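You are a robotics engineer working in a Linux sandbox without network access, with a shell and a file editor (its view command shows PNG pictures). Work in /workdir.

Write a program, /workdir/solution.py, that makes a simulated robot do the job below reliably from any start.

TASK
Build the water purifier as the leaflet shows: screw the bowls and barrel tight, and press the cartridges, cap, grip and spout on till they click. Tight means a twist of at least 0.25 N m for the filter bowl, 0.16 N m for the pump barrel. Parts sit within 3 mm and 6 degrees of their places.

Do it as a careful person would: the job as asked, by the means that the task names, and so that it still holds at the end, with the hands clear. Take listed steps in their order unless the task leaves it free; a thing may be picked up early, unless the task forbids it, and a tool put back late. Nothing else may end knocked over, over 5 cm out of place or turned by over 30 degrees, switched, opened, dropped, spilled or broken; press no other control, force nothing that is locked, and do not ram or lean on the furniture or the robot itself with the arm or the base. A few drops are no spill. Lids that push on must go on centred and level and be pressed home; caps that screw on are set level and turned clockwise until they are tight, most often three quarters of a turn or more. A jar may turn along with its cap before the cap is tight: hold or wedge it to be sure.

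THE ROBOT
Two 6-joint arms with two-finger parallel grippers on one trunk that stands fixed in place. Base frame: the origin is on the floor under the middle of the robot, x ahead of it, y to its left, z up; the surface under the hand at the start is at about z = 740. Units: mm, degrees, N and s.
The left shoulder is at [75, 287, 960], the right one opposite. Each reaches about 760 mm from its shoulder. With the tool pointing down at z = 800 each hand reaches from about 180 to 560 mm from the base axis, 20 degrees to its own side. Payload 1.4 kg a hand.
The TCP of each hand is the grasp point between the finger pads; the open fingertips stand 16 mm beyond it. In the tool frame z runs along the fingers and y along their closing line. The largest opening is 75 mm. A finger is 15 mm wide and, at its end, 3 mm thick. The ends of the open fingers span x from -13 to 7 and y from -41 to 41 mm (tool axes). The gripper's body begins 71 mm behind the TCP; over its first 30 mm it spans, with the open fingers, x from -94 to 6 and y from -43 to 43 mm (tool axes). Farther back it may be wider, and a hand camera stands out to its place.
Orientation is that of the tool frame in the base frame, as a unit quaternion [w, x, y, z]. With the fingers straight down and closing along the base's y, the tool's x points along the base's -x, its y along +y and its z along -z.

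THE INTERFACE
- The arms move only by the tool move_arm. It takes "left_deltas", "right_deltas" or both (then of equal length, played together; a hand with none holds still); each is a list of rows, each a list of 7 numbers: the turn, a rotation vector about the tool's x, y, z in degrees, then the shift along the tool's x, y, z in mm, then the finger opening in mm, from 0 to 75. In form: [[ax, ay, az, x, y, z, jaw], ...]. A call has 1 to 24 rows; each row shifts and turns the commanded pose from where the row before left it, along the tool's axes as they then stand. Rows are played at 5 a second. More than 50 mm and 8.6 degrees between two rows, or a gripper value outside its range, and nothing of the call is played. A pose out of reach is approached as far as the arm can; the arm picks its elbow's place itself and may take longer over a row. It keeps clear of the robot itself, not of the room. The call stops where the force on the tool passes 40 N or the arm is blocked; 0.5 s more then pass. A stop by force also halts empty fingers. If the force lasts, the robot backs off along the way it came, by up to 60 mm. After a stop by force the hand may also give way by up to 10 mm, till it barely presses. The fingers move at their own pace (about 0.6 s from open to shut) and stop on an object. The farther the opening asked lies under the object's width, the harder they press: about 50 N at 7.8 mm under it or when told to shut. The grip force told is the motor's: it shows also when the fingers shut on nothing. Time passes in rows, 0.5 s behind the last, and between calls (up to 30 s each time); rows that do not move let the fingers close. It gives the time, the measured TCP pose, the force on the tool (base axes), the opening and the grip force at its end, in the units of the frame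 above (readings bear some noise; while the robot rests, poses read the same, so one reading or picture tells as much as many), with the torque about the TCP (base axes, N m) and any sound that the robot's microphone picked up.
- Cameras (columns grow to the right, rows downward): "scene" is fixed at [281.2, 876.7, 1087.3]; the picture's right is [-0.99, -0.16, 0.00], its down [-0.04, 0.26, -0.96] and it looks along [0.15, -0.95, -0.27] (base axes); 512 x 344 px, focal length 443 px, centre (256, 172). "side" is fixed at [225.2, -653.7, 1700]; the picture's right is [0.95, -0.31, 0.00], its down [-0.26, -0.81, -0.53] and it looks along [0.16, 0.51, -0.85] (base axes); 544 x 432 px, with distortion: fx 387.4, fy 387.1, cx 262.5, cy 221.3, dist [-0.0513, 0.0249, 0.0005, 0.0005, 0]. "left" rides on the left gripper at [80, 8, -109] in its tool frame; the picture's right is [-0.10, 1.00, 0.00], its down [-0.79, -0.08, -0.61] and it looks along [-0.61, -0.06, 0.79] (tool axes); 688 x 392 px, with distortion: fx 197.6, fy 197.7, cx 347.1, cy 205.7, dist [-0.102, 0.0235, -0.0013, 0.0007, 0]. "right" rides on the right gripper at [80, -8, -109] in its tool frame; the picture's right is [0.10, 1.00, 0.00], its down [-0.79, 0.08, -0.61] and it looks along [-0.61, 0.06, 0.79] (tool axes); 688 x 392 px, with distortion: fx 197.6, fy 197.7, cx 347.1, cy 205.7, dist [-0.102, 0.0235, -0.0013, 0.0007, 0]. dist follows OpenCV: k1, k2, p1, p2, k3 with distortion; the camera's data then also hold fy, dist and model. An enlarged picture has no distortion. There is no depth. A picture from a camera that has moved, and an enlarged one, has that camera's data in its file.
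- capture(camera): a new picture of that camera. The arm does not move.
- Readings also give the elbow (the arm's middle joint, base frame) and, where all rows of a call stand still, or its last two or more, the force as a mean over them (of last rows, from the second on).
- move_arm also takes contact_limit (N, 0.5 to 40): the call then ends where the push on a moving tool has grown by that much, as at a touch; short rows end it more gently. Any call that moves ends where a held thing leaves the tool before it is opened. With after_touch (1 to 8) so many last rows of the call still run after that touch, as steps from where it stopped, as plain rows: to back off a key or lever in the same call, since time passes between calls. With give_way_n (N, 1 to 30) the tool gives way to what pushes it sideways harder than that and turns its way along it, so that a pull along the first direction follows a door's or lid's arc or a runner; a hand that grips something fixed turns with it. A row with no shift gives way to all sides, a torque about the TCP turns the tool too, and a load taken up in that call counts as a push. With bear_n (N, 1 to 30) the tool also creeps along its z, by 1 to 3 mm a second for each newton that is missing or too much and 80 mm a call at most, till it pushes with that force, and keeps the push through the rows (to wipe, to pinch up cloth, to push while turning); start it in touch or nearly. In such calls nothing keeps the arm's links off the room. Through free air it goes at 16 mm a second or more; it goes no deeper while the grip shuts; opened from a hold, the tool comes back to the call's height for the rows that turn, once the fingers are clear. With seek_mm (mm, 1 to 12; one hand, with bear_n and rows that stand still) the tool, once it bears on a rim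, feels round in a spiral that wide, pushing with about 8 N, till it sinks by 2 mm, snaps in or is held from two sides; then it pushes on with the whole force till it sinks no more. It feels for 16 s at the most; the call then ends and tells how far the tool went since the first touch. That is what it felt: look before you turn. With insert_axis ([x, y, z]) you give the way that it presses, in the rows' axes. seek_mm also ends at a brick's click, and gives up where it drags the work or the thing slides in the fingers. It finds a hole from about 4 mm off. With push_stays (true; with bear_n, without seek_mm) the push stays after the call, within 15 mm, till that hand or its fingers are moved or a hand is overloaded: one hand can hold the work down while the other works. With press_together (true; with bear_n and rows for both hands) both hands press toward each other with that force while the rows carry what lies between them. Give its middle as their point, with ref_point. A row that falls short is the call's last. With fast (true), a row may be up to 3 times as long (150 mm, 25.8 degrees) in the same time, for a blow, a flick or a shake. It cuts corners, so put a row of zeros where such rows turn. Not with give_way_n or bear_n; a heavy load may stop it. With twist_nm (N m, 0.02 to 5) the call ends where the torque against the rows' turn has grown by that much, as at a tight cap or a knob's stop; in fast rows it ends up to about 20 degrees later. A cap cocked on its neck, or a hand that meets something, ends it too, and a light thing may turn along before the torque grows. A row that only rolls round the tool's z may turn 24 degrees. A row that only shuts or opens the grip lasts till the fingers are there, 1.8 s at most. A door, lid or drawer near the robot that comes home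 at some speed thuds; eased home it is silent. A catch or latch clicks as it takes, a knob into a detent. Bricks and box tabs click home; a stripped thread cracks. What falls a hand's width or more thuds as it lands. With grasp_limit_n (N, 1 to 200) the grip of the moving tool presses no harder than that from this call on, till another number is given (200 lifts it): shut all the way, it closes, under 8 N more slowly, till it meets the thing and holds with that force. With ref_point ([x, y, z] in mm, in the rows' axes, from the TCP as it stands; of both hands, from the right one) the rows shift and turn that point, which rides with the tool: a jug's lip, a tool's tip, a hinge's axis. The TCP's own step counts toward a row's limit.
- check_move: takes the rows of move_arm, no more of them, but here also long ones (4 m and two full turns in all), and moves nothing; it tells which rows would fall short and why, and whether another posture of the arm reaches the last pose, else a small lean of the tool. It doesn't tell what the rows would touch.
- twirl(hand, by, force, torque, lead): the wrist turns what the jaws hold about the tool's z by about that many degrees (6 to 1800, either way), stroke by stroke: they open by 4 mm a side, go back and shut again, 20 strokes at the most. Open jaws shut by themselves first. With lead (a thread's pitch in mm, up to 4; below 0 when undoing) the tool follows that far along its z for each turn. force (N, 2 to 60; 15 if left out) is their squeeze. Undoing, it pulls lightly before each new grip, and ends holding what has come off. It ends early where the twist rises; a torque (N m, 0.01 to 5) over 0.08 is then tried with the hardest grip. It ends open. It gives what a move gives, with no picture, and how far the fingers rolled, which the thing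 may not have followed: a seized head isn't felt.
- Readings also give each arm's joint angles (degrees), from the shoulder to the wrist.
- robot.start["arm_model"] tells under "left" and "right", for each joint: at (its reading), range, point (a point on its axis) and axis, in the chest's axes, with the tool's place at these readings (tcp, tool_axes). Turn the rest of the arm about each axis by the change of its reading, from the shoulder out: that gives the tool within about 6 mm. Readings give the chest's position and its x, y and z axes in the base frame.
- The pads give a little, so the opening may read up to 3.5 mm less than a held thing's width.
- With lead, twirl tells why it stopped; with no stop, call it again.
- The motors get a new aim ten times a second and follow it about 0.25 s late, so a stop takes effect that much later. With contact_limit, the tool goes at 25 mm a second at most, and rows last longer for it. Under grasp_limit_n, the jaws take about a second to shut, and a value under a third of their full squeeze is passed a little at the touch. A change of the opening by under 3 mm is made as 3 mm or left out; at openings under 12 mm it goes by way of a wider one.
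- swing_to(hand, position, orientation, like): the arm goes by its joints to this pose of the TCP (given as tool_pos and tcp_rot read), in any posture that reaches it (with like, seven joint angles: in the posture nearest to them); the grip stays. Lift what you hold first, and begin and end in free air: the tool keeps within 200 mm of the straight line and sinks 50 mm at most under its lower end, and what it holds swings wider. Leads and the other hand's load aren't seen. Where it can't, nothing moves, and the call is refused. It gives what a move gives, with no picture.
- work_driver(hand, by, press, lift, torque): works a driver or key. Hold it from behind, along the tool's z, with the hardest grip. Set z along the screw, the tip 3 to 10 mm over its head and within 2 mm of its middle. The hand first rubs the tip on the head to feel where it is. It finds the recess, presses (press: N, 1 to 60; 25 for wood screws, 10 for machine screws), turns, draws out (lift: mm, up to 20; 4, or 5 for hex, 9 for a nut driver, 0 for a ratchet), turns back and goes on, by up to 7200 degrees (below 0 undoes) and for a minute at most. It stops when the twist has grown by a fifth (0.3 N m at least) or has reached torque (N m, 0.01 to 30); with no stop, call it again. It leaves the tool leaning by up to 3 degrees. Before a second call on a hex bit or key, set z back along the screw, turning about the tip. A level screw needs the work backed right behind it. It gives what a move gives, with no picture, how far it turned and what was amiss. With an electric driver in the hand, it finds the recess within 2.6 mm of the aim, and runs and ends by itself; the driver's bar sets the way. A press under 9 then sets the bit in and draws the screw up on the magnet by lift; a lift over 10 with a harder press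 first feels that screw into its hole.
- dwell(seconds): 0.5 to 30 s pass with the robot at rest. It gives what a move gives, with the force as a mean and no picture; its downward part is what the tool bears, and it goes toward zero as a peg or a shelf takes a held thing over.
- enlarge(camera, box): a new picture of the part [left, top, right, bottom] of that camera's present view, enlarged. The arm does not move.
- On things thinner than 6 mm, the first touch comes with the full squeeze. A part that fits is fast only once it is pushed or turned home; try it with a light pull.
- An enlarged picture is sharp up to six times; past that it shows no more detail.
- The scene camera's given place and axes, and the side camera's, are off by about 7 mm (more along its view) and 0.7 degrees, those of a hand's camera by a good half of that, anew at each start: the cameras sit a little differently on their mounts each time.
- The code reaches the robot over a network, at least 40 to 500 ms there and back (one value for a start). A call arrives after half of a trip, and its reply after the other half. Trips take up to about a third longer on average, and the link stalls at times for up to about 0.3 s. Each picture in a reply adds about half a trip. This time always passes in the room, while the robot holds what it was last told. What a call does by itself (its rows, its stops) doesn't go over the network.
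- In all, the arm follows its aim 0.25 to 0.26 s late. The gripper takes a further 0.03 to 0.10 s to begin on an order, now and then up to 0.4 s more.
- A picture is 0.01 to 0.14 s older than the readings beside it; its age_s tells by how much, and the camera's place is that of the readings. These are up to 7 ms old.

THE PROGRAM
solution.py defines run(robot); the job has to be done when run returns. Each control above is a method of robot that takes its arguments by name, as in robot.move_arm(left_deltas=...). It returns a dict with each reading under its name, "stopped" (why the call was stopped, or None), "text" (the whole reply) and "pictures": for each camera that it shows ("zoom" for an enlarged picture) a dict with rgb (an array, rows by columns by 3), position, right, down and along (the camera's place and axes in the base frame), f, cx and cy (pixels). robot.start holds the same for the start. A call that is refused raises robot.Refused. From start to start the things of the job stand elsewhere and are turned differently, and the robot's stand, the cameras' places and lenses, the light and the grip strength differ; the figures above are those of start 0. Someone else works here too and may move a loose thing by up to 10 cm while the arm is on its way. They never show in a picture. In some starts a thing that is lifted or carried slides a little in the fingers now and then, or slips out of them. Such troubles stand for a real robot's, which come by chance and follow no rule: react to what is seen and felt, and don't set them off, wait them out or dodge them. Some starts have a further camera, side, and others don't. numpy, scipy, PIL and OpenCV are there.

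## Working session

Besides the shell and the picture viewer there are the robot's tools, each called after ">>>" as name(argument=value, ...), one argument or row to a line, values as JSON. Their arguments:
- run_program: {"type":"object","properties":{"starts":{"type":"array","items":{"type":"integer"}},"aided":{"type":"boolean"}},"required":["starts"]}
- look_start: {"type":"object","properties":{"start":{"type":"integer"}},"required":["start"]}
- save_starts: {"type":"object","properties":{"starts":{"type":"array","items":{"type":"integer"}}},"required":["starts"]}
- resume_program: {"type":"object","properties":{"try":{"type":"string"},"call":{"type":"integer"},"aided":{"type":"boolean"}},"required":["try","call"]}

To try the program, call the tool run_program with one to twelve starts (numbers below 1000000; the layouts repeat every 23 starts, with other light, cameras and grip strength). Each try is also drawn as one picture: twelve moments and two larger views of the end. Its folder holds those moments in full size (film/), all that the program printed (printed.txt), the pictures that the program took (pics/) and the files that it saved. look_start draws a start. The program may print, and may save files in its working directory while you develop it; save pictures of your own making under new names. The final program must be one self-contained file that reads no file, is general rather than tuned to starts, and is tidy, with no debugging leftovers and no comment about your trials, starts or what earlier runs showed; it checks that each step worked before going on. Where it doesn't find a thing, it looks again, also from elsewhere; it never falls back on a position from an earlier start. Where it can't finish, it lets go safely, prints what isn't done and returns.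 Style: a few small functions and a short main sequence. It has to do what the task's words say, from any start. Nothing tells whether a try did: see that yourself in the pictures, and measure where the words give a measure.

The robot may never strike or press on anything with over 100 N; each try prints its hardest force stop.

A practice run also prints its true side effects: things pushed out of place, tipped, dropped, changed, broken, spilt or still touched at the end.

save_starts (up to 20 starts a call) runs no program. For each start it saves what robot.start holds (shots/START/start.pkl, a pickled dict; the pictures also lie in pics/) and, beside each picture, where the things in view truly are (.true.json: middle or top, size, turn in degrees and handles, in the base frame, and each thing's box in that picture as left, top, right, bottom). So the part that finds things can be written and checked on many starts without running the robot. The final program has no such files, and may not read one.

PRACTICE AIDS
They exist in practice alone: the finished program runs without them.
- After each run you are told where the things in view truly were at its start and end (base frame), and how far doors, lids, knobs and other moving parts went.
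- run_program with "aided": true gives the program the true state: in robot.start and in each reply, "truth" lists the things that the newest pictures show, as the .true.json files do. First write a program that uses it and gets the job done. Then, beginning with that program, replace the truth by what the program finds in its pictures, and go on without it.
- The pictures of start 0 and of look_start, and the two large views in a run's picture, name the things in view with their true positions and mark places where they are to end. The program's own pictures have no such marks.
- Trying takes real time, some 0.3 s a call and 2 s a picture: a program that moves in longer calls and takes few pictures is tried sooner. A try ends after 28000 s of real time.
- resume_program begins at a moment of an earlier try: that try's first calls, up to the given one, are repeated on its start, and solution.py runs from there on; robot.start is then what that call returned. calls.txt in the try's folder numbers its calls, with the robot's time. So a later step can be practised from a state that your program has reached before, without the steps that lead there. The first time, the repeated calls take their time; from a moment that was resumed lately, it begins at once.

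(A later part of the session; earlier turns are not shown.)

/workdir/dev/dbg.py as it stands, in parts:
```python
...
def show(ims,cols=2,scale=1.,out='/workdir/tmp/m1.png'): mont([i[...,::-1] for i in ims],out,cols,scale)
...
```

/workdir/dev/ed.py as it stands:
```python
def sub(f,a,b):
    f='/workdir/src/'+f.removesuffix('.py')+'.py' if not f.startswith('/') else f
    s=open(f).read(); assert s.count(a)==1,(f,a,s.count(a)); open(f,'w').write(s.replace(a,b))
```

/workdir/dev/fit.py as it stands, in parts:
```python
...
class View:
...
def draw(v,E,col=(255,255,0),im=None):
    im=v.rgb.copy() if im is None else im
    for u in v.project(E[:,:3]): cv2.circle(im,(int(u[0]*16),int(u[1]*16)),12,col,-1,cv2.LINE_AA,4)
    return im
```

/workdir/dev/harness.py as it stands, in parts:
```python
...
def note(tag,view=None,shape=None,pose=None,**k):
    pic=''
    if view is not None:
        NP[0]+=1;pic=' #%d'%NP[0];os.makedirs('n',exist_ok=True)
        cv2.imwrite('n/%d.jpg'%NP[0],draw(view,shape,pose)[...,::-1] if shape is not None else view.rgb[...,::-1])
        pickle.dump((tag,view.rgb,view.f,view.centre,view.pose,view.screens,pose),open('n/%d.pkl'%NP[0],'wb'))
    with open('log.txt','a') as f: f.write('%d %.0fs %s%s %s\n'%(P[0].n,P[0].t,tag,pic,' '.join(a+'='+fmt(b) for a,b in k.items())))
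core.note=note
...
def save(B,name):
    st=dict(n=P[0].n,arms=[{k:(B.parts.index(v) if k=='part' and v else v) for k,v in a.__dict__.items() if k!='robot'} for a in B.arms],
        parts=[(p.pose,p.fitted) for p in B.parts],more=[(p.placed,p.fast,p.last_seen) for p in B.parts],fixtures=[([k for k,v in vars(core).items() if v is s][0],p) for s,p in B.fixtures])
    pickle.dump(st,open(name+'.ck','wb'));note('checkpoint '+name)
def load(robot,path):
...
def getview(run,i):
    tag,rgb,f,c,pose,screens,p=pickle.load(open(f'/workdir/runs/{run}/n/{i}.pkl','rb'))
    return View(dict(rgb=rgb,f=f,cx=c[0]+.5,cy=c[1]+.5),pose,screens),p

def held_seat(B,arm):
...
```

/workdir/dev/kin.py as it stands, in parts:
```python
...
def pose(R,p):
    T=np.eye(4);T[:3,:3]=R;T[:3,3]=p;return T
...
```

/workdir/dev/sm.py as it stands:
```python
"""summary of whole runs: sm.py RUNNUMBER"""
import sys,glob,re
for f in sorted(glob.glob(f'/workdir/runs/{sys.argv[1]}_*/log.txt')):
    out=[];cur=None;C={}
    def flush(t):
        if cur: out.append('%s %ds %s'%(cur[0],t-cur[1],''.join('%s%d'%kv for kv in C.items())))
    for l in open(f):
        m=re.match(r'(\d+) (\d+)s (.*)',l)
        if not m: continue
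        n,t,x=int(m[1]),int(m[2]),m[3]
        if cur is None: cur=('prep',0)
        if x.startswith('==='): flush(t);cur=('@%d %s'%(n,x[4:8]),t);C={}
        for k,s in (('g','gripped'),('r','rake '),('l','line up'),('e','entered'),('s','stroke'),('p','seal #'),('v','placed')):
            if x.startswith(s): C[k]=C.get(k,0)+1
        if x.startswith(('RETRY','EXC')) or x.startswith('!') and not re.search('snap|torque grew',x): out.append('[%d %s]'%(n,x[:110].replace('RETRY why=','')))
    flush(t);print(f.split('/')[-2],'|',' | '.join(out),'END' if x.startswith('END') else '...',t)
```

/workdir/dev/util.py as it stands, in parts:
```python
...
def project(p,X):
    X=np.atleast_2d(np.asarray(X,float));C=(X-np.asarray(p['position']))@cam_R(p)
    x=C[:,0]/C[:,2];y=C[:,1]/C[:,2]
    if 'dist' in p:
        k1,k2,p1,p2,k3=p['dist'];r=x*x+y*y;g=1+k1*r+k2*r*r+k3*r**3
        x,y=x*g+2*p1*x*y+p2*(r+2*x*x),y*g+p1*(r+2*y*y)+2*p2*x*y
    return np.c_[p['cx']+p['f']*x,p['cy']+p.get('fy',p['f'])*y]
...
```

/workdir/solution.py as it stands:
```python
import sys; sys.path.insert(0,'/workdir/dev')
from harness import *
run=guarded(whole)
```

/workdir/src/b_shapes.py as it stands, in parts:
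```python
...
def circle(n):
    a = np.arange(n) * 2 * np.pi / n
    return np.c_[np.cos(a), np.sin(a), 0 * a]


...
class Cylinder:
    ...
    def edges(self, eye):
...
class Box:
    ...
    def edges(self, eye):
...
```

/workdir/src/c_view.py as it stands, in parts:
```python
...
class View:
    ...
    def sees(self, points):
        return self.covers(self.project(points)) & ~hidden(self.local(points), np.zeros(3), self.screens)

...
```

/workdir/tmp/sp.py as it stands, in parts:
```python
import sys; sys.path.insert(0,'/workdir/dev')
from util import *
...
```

>>> run_program(
  starts=[1,3,4,5,6,7,9,10,11,12,13,14],
  aided=true,
)

```text
start 1: the program ran to its end; ended at 1715 s after 964 calls; force stops 0; side effects: none; picture: runs/043_start1/film.png
truly, at the start (base frame, mm): bowl seal middle [450.0, -188.0, 752.0], turned -90.0 degrees; bowl seal middle [450.0, -272.0, 752.0], turned -90.0 degrees; pump piston middle [560.0, 310.0, 806.0], turned -90.0 degrees; sediment cartridge middle [422.0, -71.0, 756.0], turned 31.0 degrees; carbon cartridge middle [568.0, -220.0, 756.0], turned -117.0 degrees; filter bowl middle [622.0, 120.0, 767.0], turned -17.0 degrees; filter bowl middle [630.0, 9.0, 767.0], turned 8.0 degrees; pump barrel middle [521.0, 251.0, 756.0], turned -17.0 degrees; barrel cap middle [369.0, 370.0, 747.0], turned -33.0 degrees; pump grip middle [512.0, 403.0, 755.0], turned 12.0 degrees; purifier spout middle [426.0, 53.0, 747.0], turned 78.0 degrees
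truly, at the end (base frame, mm): bowl seal middle [510.0, 95.0, 768.0], turned -129.0 degrees; bowl seal middle [509.0, 9.0, 768.0], turned -66.0 degrees; pump piston middle [510.0, 175.0, 842.0], turned -78.0 degrees; sediment cartridge middle [510.0, 95.0, 824.0], turned 70.0 degrees; carbon cartridge middle [510.0, 9.0, 824.0], turned 19.0 degrees; filter bowl middle [510.0, 95.0, 824.0], turned 45.0 degrees; filter bowl middle [510.0, 10.0, 824.0], turned -92.0 degrees; pump barrel middle [510.0, 175.0, 816.0], turned 109.0 degrees; barrel cap middle [510.0, 175.0, 865.0], turned 31.0 degrees; pump grip middle [510.0, 175.0, 909.0], turned 22.0 degrees; purifier spout middle [510.0, -75.0, 811.0], turned -90.0 degrees
The purifier is built.

start 3: the program ran to its end; ended at 1125 s after 575 calls; force stops 1, the hardest at 40 N; side effects: wp barrel is still touched; picture: runs/043_start3/film.png
truly, at the start (base frame, mm): bowl seal middle [450.0, -88.0, 752.0], turned -90.0 degrees; bowl seal middle [450.0, -172.0, 752.0], turned -90.0 degrees; pump piston middle [560.0, 410.0, 806.0], turned -90.0 degrees; sediment cartridge middle [645.0, 24.0, 756.0], turned 123.0 degrees; carbon cartridge middle [623.0, -245.0, 756.0], turned -66.0 degrees; filter bowl middle [416.0, 96.0, 767.0], turned -133.0 degrees; filter bowl middle [445.0, -320.0, 767.0], turned 30.0 degrees; pump barrel middle [659.0, 259.0, 756.0], turned -171.0 degrees; barrel cap middle [481.0, 411.0, 747.0], turned -114.0 degrees; pump grip middle [648.0, 430.0, 755.0], turned 29.0 degrees; purifier spout middle [369.0, 370.0, 747.0], turned 109.0 degrees
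truly, at the end (base frame, mm): bowl seal middle [510.0, 110.0, 768.0], turned -101.0 degrees; bowl seal middle [509.0, 195.0, 768.0], turned -133.0 degrees; pump piston middle [560.0, 410.0, 806.0], turned -90.0 degrees; sediment cartridge middle [509.0, 196.0, 824.0], turned -14.0 degrees; carbon cartridge middle [510.0, 110.0, 824.0], turned -150.0 degrees; filter bowl middle [510.0, 195.0, 824.0], turned 155.0 degrees; filter bowl middle [510.0, 110.0, 824.0], turned -125.0 degrees; pump barrel middle [656.0, 259.0, 789.0], turned -23.0 degrees; barrel cap middle [481.0, 411.0, 747.0], turned -114.0 degrees; pump grip middle [648.0, 430.0, 755.0], turned 29.0 degrees; purifier spout middle [369.0, 370.0, 747.0], turned 109.0 degrees; leaflet middle [859.0, 160.0, 873.0], turned -83.0 degrees
Trying again: the left arm has no free way.
Trying again: the left arm has no free way.
Trying again: the left arm has no free way.
Trying again: the left arm has no free way.
Trying again: the left arm has no free way.
Trying again: the left arm has no free way.
Trying again: the left arm has no free way.
Trying again: the left arm has no free way.
Trying again: the left arm has no free way.
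Trying again: the left arm has no free way.
Stopped: the barrel could not be fitted. Not fitted: barrel, piston, cap, grip, spout

start 4: the program ran to its end; ended at 933 s after 465 calls; force stops 0; side effects: none; picture: runs/043_start4/film.png
truly, at the start (base frame, mm): bowl seal middle [450.0, -188.0, 752.0], turned -90.0 degrees; bowl seal middle [450.0, -272.0, 752.0], turned -90.0 degrees; pump piston middle [560.0, 310.0, 806.0], turned -90.0 degrees; sediment cartridge middle [546.0, -396.0, 756.0], turned -1.0 degrees; carbon cartridge middle [548.0, -239.0, 756.0], turned -24.0 degrees; filter bowl middle [662.0, -378.0, 767.0], turned 126.0 degrees; filter bowl middle [647.0, -210.0, 767.0], turned 103.0 degrees; pump barrel middle [661.0, 34.0, 756.0], turned -25.0 degrees; barrel cap middle [452.0, 96.0, 747.0], turned -168.0 degrees; pump grip middle [610.0, 179.0, 755.0], turned -146.0 degrees; purifier spout middle [317.0, 209.0, 747.0], turned -147.0 degrees
truly, at the end (base frame, mm): bowl seal middle [510.0, 95.0, 768.0], turned -121.0 degrees; bowl seal middle [509.0, 9.0, 768.0], turned -67.0 degrees; pump piston middle [560.0, 310.0, 806.0], turned -90.0 degrees; sediment cartridge middle [510.0, 95.0, 824.0], turned 90.0 degrees; carbon cartridge middle [511.0, 11.0, 824.0], turned -139.0 degrees; filter bowl middle [355.0, -326.0, 767.0], turned 1.0 degrees; filter bowl middle [510.0, 95.0, 824.0], turned -29.0 degrees; pump barrel middle [661.0, 34.0, 756.0], turned -25.0 degrees; barrel cap middle [452.0, 96.0, 747.0], turned -168.0 degrees; pump grip middle [610.0, 179.0, 755.0], turned -146.0 degrees; purifier spout middle [317.0, 209.0, 747.0], turned -147.0 degrees
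Trying again: the sediment cartridge slipped out of the fingers.
Trying again: the right arm has no free way.
Trying again: the right arm has no free way.
Trying again: the right arm has no free way.
Trying again: the right arm has no free way.
Trying again: the right arm has no free way.
Trying again: the right arm has no free way.
Trying again: the right arm has no free way.
Trying again: the right arm has no free way.
Trying again: the right arm has no free way.
Trying again: the right arm has no free way.
Stopped: the bowl could not be fitted. Not fitted: bowl, barrel, piston, cap, grip, spout

start 5: the program ran to its end; ended at 2071 s after 920 calls; force stops 1, the hardest at 40 N; side effects: none; picture: runs/043_start5/film.png
truly, at the start (base frame, mm): bowl seal middle [450.0, -338.0, 752.0], turned -90.0 degrees; bowl seal middle [450.0, -422.0, 752.0], turned -90.0 degrees; pump piston middle [560.0, 160.0, 806.0], turned -90.0 degrees; sediment cartridge middle [617.0, -194.0, 756.0], turned 6.0 degrees; carbon cartridge middle [322.0, -473.0, 756.0], turned -34.0 degrees; filter bowl middle [651.0, -330.0, 767.0], turned -155.0 degrees; filter bowl middle [520.0, -407.0, 767.0], turned -119.0 degrees; pump barrel middle [627.0, -66.0, 756.0], turned 81.0 degrees; barrel cap middle [424.0, -63.0, 747.0], turned 99.0 degrees; pump grip middle [455.0, 377.0, 755.0], turned 132.0 degrees; purifier spout middle [673.0, 195.0, 747.0], turned 173.0 degrees
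truly, at the end (base frame, mm): bowl seal middle [509.0, -56.0, 768.0], turned -75.0 degrees; bowl seal middle [509.0, -141.0, 768.0], turned -49.0 degrees; pump piston middle [510.0, 25.0, 842.0], turned -105.0 degrees; sediment cartridge middle [510.0, -56.0, 824.0], turned -88.0 degrees; carbon cartridge middle [511.0, -141.0, 824.0], turned -161.0 degrees; filter bowl middle [510.0, -55.0, 824.0], turned 165.0 degrees; filter bowl middle [510.0, -140.0, 824.0], turned 157.0 degrees; pump barrel middle [510.0, 25.0, 816.0], turned -22.0 degrees; barrel cap middle [510.0, 25.0, 865.0], turned 150.0 degrees; pump grip middle [510.0, 25.0, 909.0], turned 147.0 degrees; purifier spout middle [510.0, -225.0, 811.0], turned -90.0 degrees
The purifier is built.

start 6: the program ran to its end; ended at 1813 s after 1011 calls; force stops 0; side effects: none; picture: runs/043_start6/film.png
truly, at the start (base frame, mm): bowl seal middle [450.0, -188.0, 752.0], turned -90.0 degrees; bowl seal middle [450.0, -272.0, 752.0], turned -90.0 degrees; pump piston middle [560.0, 310.0, 806.0], turned -90.0 degrees; sediment cartridge middle [311.0, -117.0, 756.0], turned 173.0 degrees; carbon cartridge middle [709.0, -66.0, 756.0], turned -12.0 degrees; filter bowl middle [648.0, 161.0, 767.0], turned -1.0 degrees; filter bowl middle [550.0, -305.0, 767.0], turned 2.0 degrees; pump barrel middle [680.0, 58.0, 756.0], turned -27.0 degrees; barrel cap middle [363.0, 279.0, 747.0], turned 75.0 degrees; pump grip middle [446.0, 123.0, 755.0], turned -127.0 degrees; purifier spout middle [582.0, -28.0, 747.0], turned -17.0 degrees
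truly, at the end (base frame, mm): bowl seal middle [510.0, 95.0, 768.0], turned -30.0 degrees; bowl seal middle [510.0, 10.0, 768.0], turned -73.0 degrees; pump piston middle [509.0, 175.0, 842.0], turned -105.0 degrees; sediment cartridge middle [509.0, 95.0, 824.0], turned -167.0 degrees; carbon cartridge middle [509.0, 10.0, 824.0], turned -134.0 degrees; filter bowl middle [510.0, 95.0, 824.0], turned 40.0 degrees; filter bowl middle [510.0, 10.0, 824.0], turned 31.0 degrees; pump barrel middle [510.0, 175.0, 816.0], turned 137.0 degrees; barrel cap middle [510.0, 175.0, 865.0], turned 119.0 degrees; pump grip middle [509.0, 175.0, 909.0], turned -171.0 degrees; purifier spout middle [510.0, -75.0, 811.0], turned -90.0 degrees
The purifier is built.

start 7: the program ran to its end; ended at 1784 s after 952 calls; force stops 0; side effects: none; picture: runs/043_start7/film.png
truly, at the start (base frame, mm): bowl seal middle [450.0, -288.0, 752.0], turned -90.0 degrees; bowl seal middle [450.0, -372.0, 752.0], turned -90.0 degrees; pump piston middle [560.0, 210.0, 806.0], turned -90.0 degrees; sediment cartridge middle [398.0, -79.0, 756.0], turned -111.0 degrees; carbon cartridge middle [282.0, -100.0, 756.0], turned 150.0 degrees; filter bowl middle [608.0, -10.0, 767.0], turned -49.0 degrees; filter bowl middle [658.0, -157.0, 767.0], turned 80.0 degrees; pump barrel middle [672.0, 307.0, 756.0], turned -90.0 degrees; barrel cap middle [373.0, 239.0, 747.0], turned 6.0 degrees; pump grip middle [497.0, 429.0, 755.0], turned -146.0 degrees; purifier spout middle [379.0, 79.0, 747.0], turned 42.0 degrees
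truly, at the end (base frame, mm): bowl seal middle [510.0, -90.0, 768.0], turned -48.0 degrees; bowl seal middle [509.0, -5.0, 768.0], turned -73.0 degrees; pump piston middle [510.0, 75.0, 842.0], turned -101.0 degrees; sediment cartridge middle [510.0, -5.0, 824.0], turned -117.0 degrees; carbon cartridge middle [510.0, -90.0, 824.0], turned 156.0 degrees; filter bowl middle [510.0, -5.0, 824.0], turned -153.0 degrees; filter bowl middle [510.0, -90.0, 824.0], turned 53.0 degrees; pump barrel middle [510.0, 75.0, 816.0], turned -60.0 degrees; barrel cap middle [510.0, 75.0, 865.0], turned 61.0 degrees; pump grip middle [510.0, 75.0, 909.0], turned -151.0 degrees; purifier spout middle [510.0, -175.0, 811.0], turned -91.0 degrees
The purifier is built.

start 9: the program ran to its end; ended at 2275 s after 1033 calls; force stops 0; side effects: none; picture: runs/043_start9/film.png
truly, at the start (base frame, mm): bowl seal middle [450.0, -288.0, 752.0], turned -90.0 degrees; bowl seal middle [450.0, -372.0, 752.0], turned -90.0 degrees; pump piston middle [560.0, 210.0, 806.0], turned -90.0 degrees; sediment cartridge middle [484.0, -487.0, 756.0], turned -31.0 degrees; carbon cartridge middle [637.0, -284.0, 756.0], turned -6.0 degrees; filter bowl middle [612.0, -196.0, 767.0], turned 21.0 degrees; filter bowl middle [633.0, -411.0, 767.0], turned 118.0 degrees; pump barrel middle [296.0, -8.0, 756.0], turned 96.0 degrees; barrel cap middle [291.0, 379.0, 747.0], turned 15.0 degrees; pump grip middle [409.0, 282.0, 755.0], turned 70.0 degrees; purifier spout middle [431.0, 31.0, 747.0], turned 133.0 degrees
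truly, at the end (base frame, mm): bowl seal middle [510.0, -5.0, 768.0], turned -40.0 degrees; bowl seal middle [509.0, -90.0, 768.0], turned -48.0 degrees; pump piston middle [511.0, 75.0, 842.0], turned -104.0 degrees; sediment cartridge middle [510.0, -5.0, 825.0], turned -137.0 degrees; carbon cartridge middle [511.0, -90.0, 824.0], turned -165.0 degrees; filter bowl middle [510.0, -5.0, 824.0], turned -17.0 degrees; filter bowl middle [510.0, -90.0, 824.0], turned 179.0 degrees; pump barrel middle [510.0, 75.0, 816.0], turned 166.0 degrees; barrel cap middle [510.0, 75.0, 865.0], turned 42.0 degrees; pump grip middle [511.0, 75.0, 909.0], turned 116.0 degrees; purifier spout middle [510.0, -175.0, 811.0], turned -90.0 degrees
Trying again: the sediment cartridge is held so that it can go nowhere.
The purifier is built.

start 10: the program ran to its end; ended at 2529 s after 1393 calls; force stops 0; side effects: none; picture: runs/043_start10/film.png
truly, at the start (base frame, mm): bowl seal middle [450.0, -388.0, 752.0], turned -90.0 degrees; bowl seal middle [450.0, -472.0, 752.0], turned -90.0 degrees; pump piston middle [560.0, 110.0, 806.0], turned -90.0 degrees; sediment cartridge middle [443.0, -284.0, 757.0], turned -151.0 degrees; carbon cartridge middle [695.0, -203.0, 756.0], turned -69.0 degrees; filter bowl middle [697.0, -58.0, 767.0], turned 90.0 degrees; filter bowl middle [287.0, -362.0, 767.0], turned 11.0 degrees; pump barrel middle [598.0, -16.0, 756.0], turned 12.0 degrees; barrel cap middle [396.0, 55.0, 747.0], turned 13.0 degrees; pump grip middle [526.0, 284.0, 755.0], turned 149.0 degrees; purifier spout middle [258.0, 62.0, 747.0], turned -139.0 degrees
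truly, at the end (base frame, mm): bowl seal middle [510.0, -190.0, 768.0], turned -84.0 degrees; bowl seal middle [510.0, -105.0, 768.0], turned -95.0 degrees; pump piston middle [510.0, -25.0, 842.0], turned -111.0 degrees; sediment cartridge middle [509.0, -106.0, 824.0], turned -75.0 degrees; carbon cartridge middle [510.0, -190.0, 824.0], turned 74.0 degrees; filter bowl middle [510.0, -105.0, 824.0], turned 175.0 degrees; filter bowl middle [510.0, -190.0, 824.0], turned -108.0 degrees; pump barrel middle [510.0, -25.0, 816.0], turned 43.0 degrees; barrel cap middle [510.0, -25.0, 865.0], turned -41.0 degrees; pump grip middle [510.0, -25.0, 909.0], turned 158.0 degrees; purifier spout middle [510.0, -275.0, 811.0], turned -91.0 degrees
The purifier is built.

start 11: the program ran to its end; ended at 2232 s after 1039 calls; force stops 0; side effects: wp spout is still touched; wp spout does not stay where it was left; picture: runs/043_start11/film.png
truly, at the start (base frame, mm): bowl seal middle [450.0, -388.0, 752.0], turned -90.0 degrees; bowl seal middle [450.0, -472.0, 752.0], turned -90.0 degrees; pump piston middle [560.0, 110.0, 806.0], turned -90.0 degrees; sediment cartridge middle [720.0, -470.0, 756.0], turned 126.0 degrees; carbon cartridge middle [264.0, -315.0, 756.0], turned -80.0 degrees; filter bowl middle [613.0, -217.0, 767.0], turned -108.0 degrees; filter bowl middle [586.0, -370.0, 767.0], turned -138.0 degrees; pump barrel middle [630.0, -62.0, 756.0], turned 164.0 degrees; barrel cap middle [383.0, -176.0, 747.0], turned 50.0 degrees; pump grip middle [467.0, 89.0, 755.0], turned -166.0 degrees; purifier spout middle [362.0, 42.0, 747.0], turned 177.0 degrees
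truly, at the end (base frame, mm): bowl seal middle [510.0, -105.0, 768.0], turned -82.0 degrees; bowl seal middle [510.0, -190.0, 768.0], turned -64.0 degrees; pump piston middle [510.0, -26.0, 842.0], turned -111.0 degrees; sediment cartridge middle [510.0, -105.0, 824.0], turned -112.0 degrees; carbon cartridge middle [510.0, -190.0, 824.0], turned 153.0 degrees; filter bowl middle [510.0, -105.0, 824.0], turned 131.0 degrees; filter bowl middle [510.0, -190.0, 824.0], turned -77.0 degrees; pump barrel middle [510.0, -25.0, 816.0], turned -162.0 degrees; barrel cap middle [510.0, -25.0, 865.0], turned 126.0 degrees; pump grip middle [510.0, -26.0, 909.0], turned -175.0 degrees; purifier spout middle [514.0, -233.0, 856.0], turned 115.0 degrees; leaflet middle [876.0, -81.0, 873.0], turned -88.0 degrees
Trying again: the hand could not be lined up.
Trying again: the spout is held so that it can go nowhere.
Trying again: the spout is held so that it can go nowhere.
Trying again: the spout is held so that it can go nowhere.
Trying again: the spout is held so that it can go nowhere.
Trying again: the spout is held so that it can go nowhere.
Trying again: the spout is held so that it can go nowhere.
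Trying again: the spout is held so that it can go nowhere.
Trying again: the spout is held so that it can go nowhere.
Trying again: the spout is held so that it can go nowhere.
Stopped: the spout could not be fitted. Not fitted: spout

start 12: the program ran to its end; ended at 2227 s after 1174 calls; force stops 0; side effects: none; picture: runs/043_start12/film.png
truly, at the start (base frame, mm): bowl seal middle [450.0, -388.0, 752.0], turned -90.0 degrees; bowl seal middle [450.0, -472.0, 752.0], turned -90.0 degrees; pump piston middle [560.0, 110.0, 806.0], turned -90.0 degrees; sediment cartridge middle [639.0, -414.0, 756.0], turned -101.0 degrees; carbon cartridge middle [767.0, -356.0, 756.0], turned -136.0 degrees; filter bowl middle [310.0, -350.0, 767.0], turned 7.0 degrees; filter bowl middle [454.0, -306.0, 767.0], turned 132.0 degrees; pump barrel middle [306.0, -186.0, 756.0], turned -68.0 degrees; barrel cap middle [406.0, -5.0, 747.0], turned -25.0 degrees; pump grip middle [438.0, 69.0, 755.0], turned 134.0 degrees; purifier spout middle [671.0, -184.0, 747.0], turned 146.0 degrees
truly, at the end (base frame, mm): bowl seal middle [510.0, -105.0, 768.0], turned -90.0 degrees; bowl seal middle [509.0, -190.0, 768.0], turned -87.0 degrees; pump piston middle [509.0, -26.0, 842.0], turned -94.0 degrees; sediment cartridge middle [509.0, -106.0, 824.0], turned -147.0 degrees; carbon cartridge middle [510.0, -191.0, 824.0], turned -5.0 degrees; filter bowl middle [510.0, -105.0, 824.0], turned -88.0 degrees; filter bowl middle [510.0, -190.0, 824.0], turned 84.0 degrees; pump barrel middle [510.0, -25.0, 816.0], turned -174.0 degrees; barrel cap middle [510.0, -25.0, 865.0], turned -99.0 degrees; pump grip middle [509.0, -26.0, 909.0], turned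 106.0 degrees; purifier spout middle [510.0, -275.0, 811.0], turned -88.0 degrees
Trying again: the spout slipped out of the fingers.
The purifier is built.

start 13: the program ran to its end; ended at 1855 s after 948 calls; force stops 0; side effects: none; picture: runs/043_start13/film.png
truly, at the start (base frame, mm): bowl seal middle [450.0, -388.0, 752.0], turned -90.0 degrees; bowl seal middle [450.0, -472.0, 752.0], turned -90.0 degrees; pump piston middle [560.0, 110.0, 806.0], turned -90.0 degrees; sediment cartridge middle [578.0, -396.0, 757.0], turned -105.0 degrees; carbon cartridge middle [548.0, -328.0, 757.0], turned -70.0 degrees; filter bowl middle [670.0, -273.0, 767.0], turned 77.0 degrees; filter bowl middle [560.0, -533.0, 767.0], turned 122.0 degrees; pump barrel middle [299.0, 71.0, 756.0], turned -7.0 degrees; barrel cap middle [446.0, -164.0, 747.0], turned -90.0 degrees; pump grip middle [706.0, -35.0, 755.0], turned 146.0 degrees; purifier spout middle [344.0, -91.0, 747.0], turned -58.0 degrees
truly, at the end (base frame, mm): bowl seal middle [510.0, -106.0, 768.0], turned -60.0 degrees; bowl seal middle [510.0, -190.0, 768.0], turned -75.0 degrees; pump piston middle [510.0, -25.0, 842.0], turned -107.0 degrees; sediment cartridge middle [510.0, -106.0, 824.0], turned -142.0 degrees; carbon cartridge middle [510.0, -191.0, 824.0], turned 105.0 degrees; filter bowl middle [510.0, -105.0, 824.0], turned 175.0 degrees; filter bowl middle [510.0, -190.0, 824.0], turned 53.0 degrees; pump barrel middle [510.0, -25.0, 816.0], turned 115.0 degrees; barrel cap middle [510.0, -25.0, 865.0], turned -65.0 degrees; pump grip middle [706.0, -35.0, 755.0], turned 146.0 degrees; purifier spout middle [344.0, -91.0, 747.0], turned -58.0 degrees
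Trying again: the seal is not on its boss.
Trying again: the barrel slipped out of the fingers.
Trying again: the right arm cannot reach there.
Trying again: the grip is out of reach.
Trying again: the grip is out of reach.
Trying again: the grip is out of reach.
Trying again: the grip is out of reach.
Trying again: the grip is out of reach.
Trying again: the grip is out of reach.
Trying again: the grip is out of reach.
Trying again: the grip is out of reach.
Trying again: the grip is out of reach.
Stopped: the grip could not be fitted. Not fitted: grip, spout

start 14: the program ran to its end; ended at 2002 s after 1079 calls; force stops 0; side effects: none; picture: runs/043_start14/film.png
truly, at the start (base frame, mm): bowl seal middle [450.0, -288.0, 752.0], turned -90.0 degrees; bowl seal middle [450.0, -372.0, 752.0], turned -90.0 degrees; pump piston middle [560.0, 210.0, 806.0], turned -90.0 degrees; sediment cartridge middle [630.0, -290.0, 756.0], turned -148.0 degrees; carbon cartridge middle [601.0, -443.0, 756.0], turned 51.0 degrees; filter bowl middle [668.0, -95.0, 767.0], turned -143.0 degrees; filter bowl middle [331.0, -361.0, 767.0], turned -12.0 degrees; pump barrel middle [513.0, 178.0, 756.0], turned 45.0 degrees; barrel cap middle [397.0, 163.0, 747.0], turned 29.0 degrees; pump grip middle [419.0, 258.0, 755.0], turned 29.0 degrees; purifier spout middle [697.0, 31.0, 747.0], turned -88.0 degrees
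truly, at the end (base frame, mm): bowl seal middle [510.0, -5.0, 768.0], turned -74.0 degrees; bowl seal middle [510.0, -90.0, 768.0], turned -46.0 degrees; pump piston middle [510.0, 75.0, 842.0], turned -110.0 degrees; sediment cartridge middle [510.0, -5.0, 824.0], turned -164.0 degrees; carbon cartridge middle [509.0, -90.0, 824.0], turned 143.0 degrees; filter bowl middle [510.0, -5.0, 824.0], turned 167.0 degrees; filter bowl middle [510.0, -90.0, 825.0], turned -14.0 degrees; pump barrel middle [510.0, 75.0, 816.0], turned 6.0 degrees; barrel cap middle [510.0, 75.0, 865.0], turned 91.0 degrees; pump grip middle [510.0, 75.0, 909.0], turned 74.0 degrees; purifier spout middle [510.0, -175.0, 811.0], turned -89.0 degrees
Trying again: the bowl slipped out of the fingers.
Trying again: the spout slipped out of the fingers.
The purifier is built.
```

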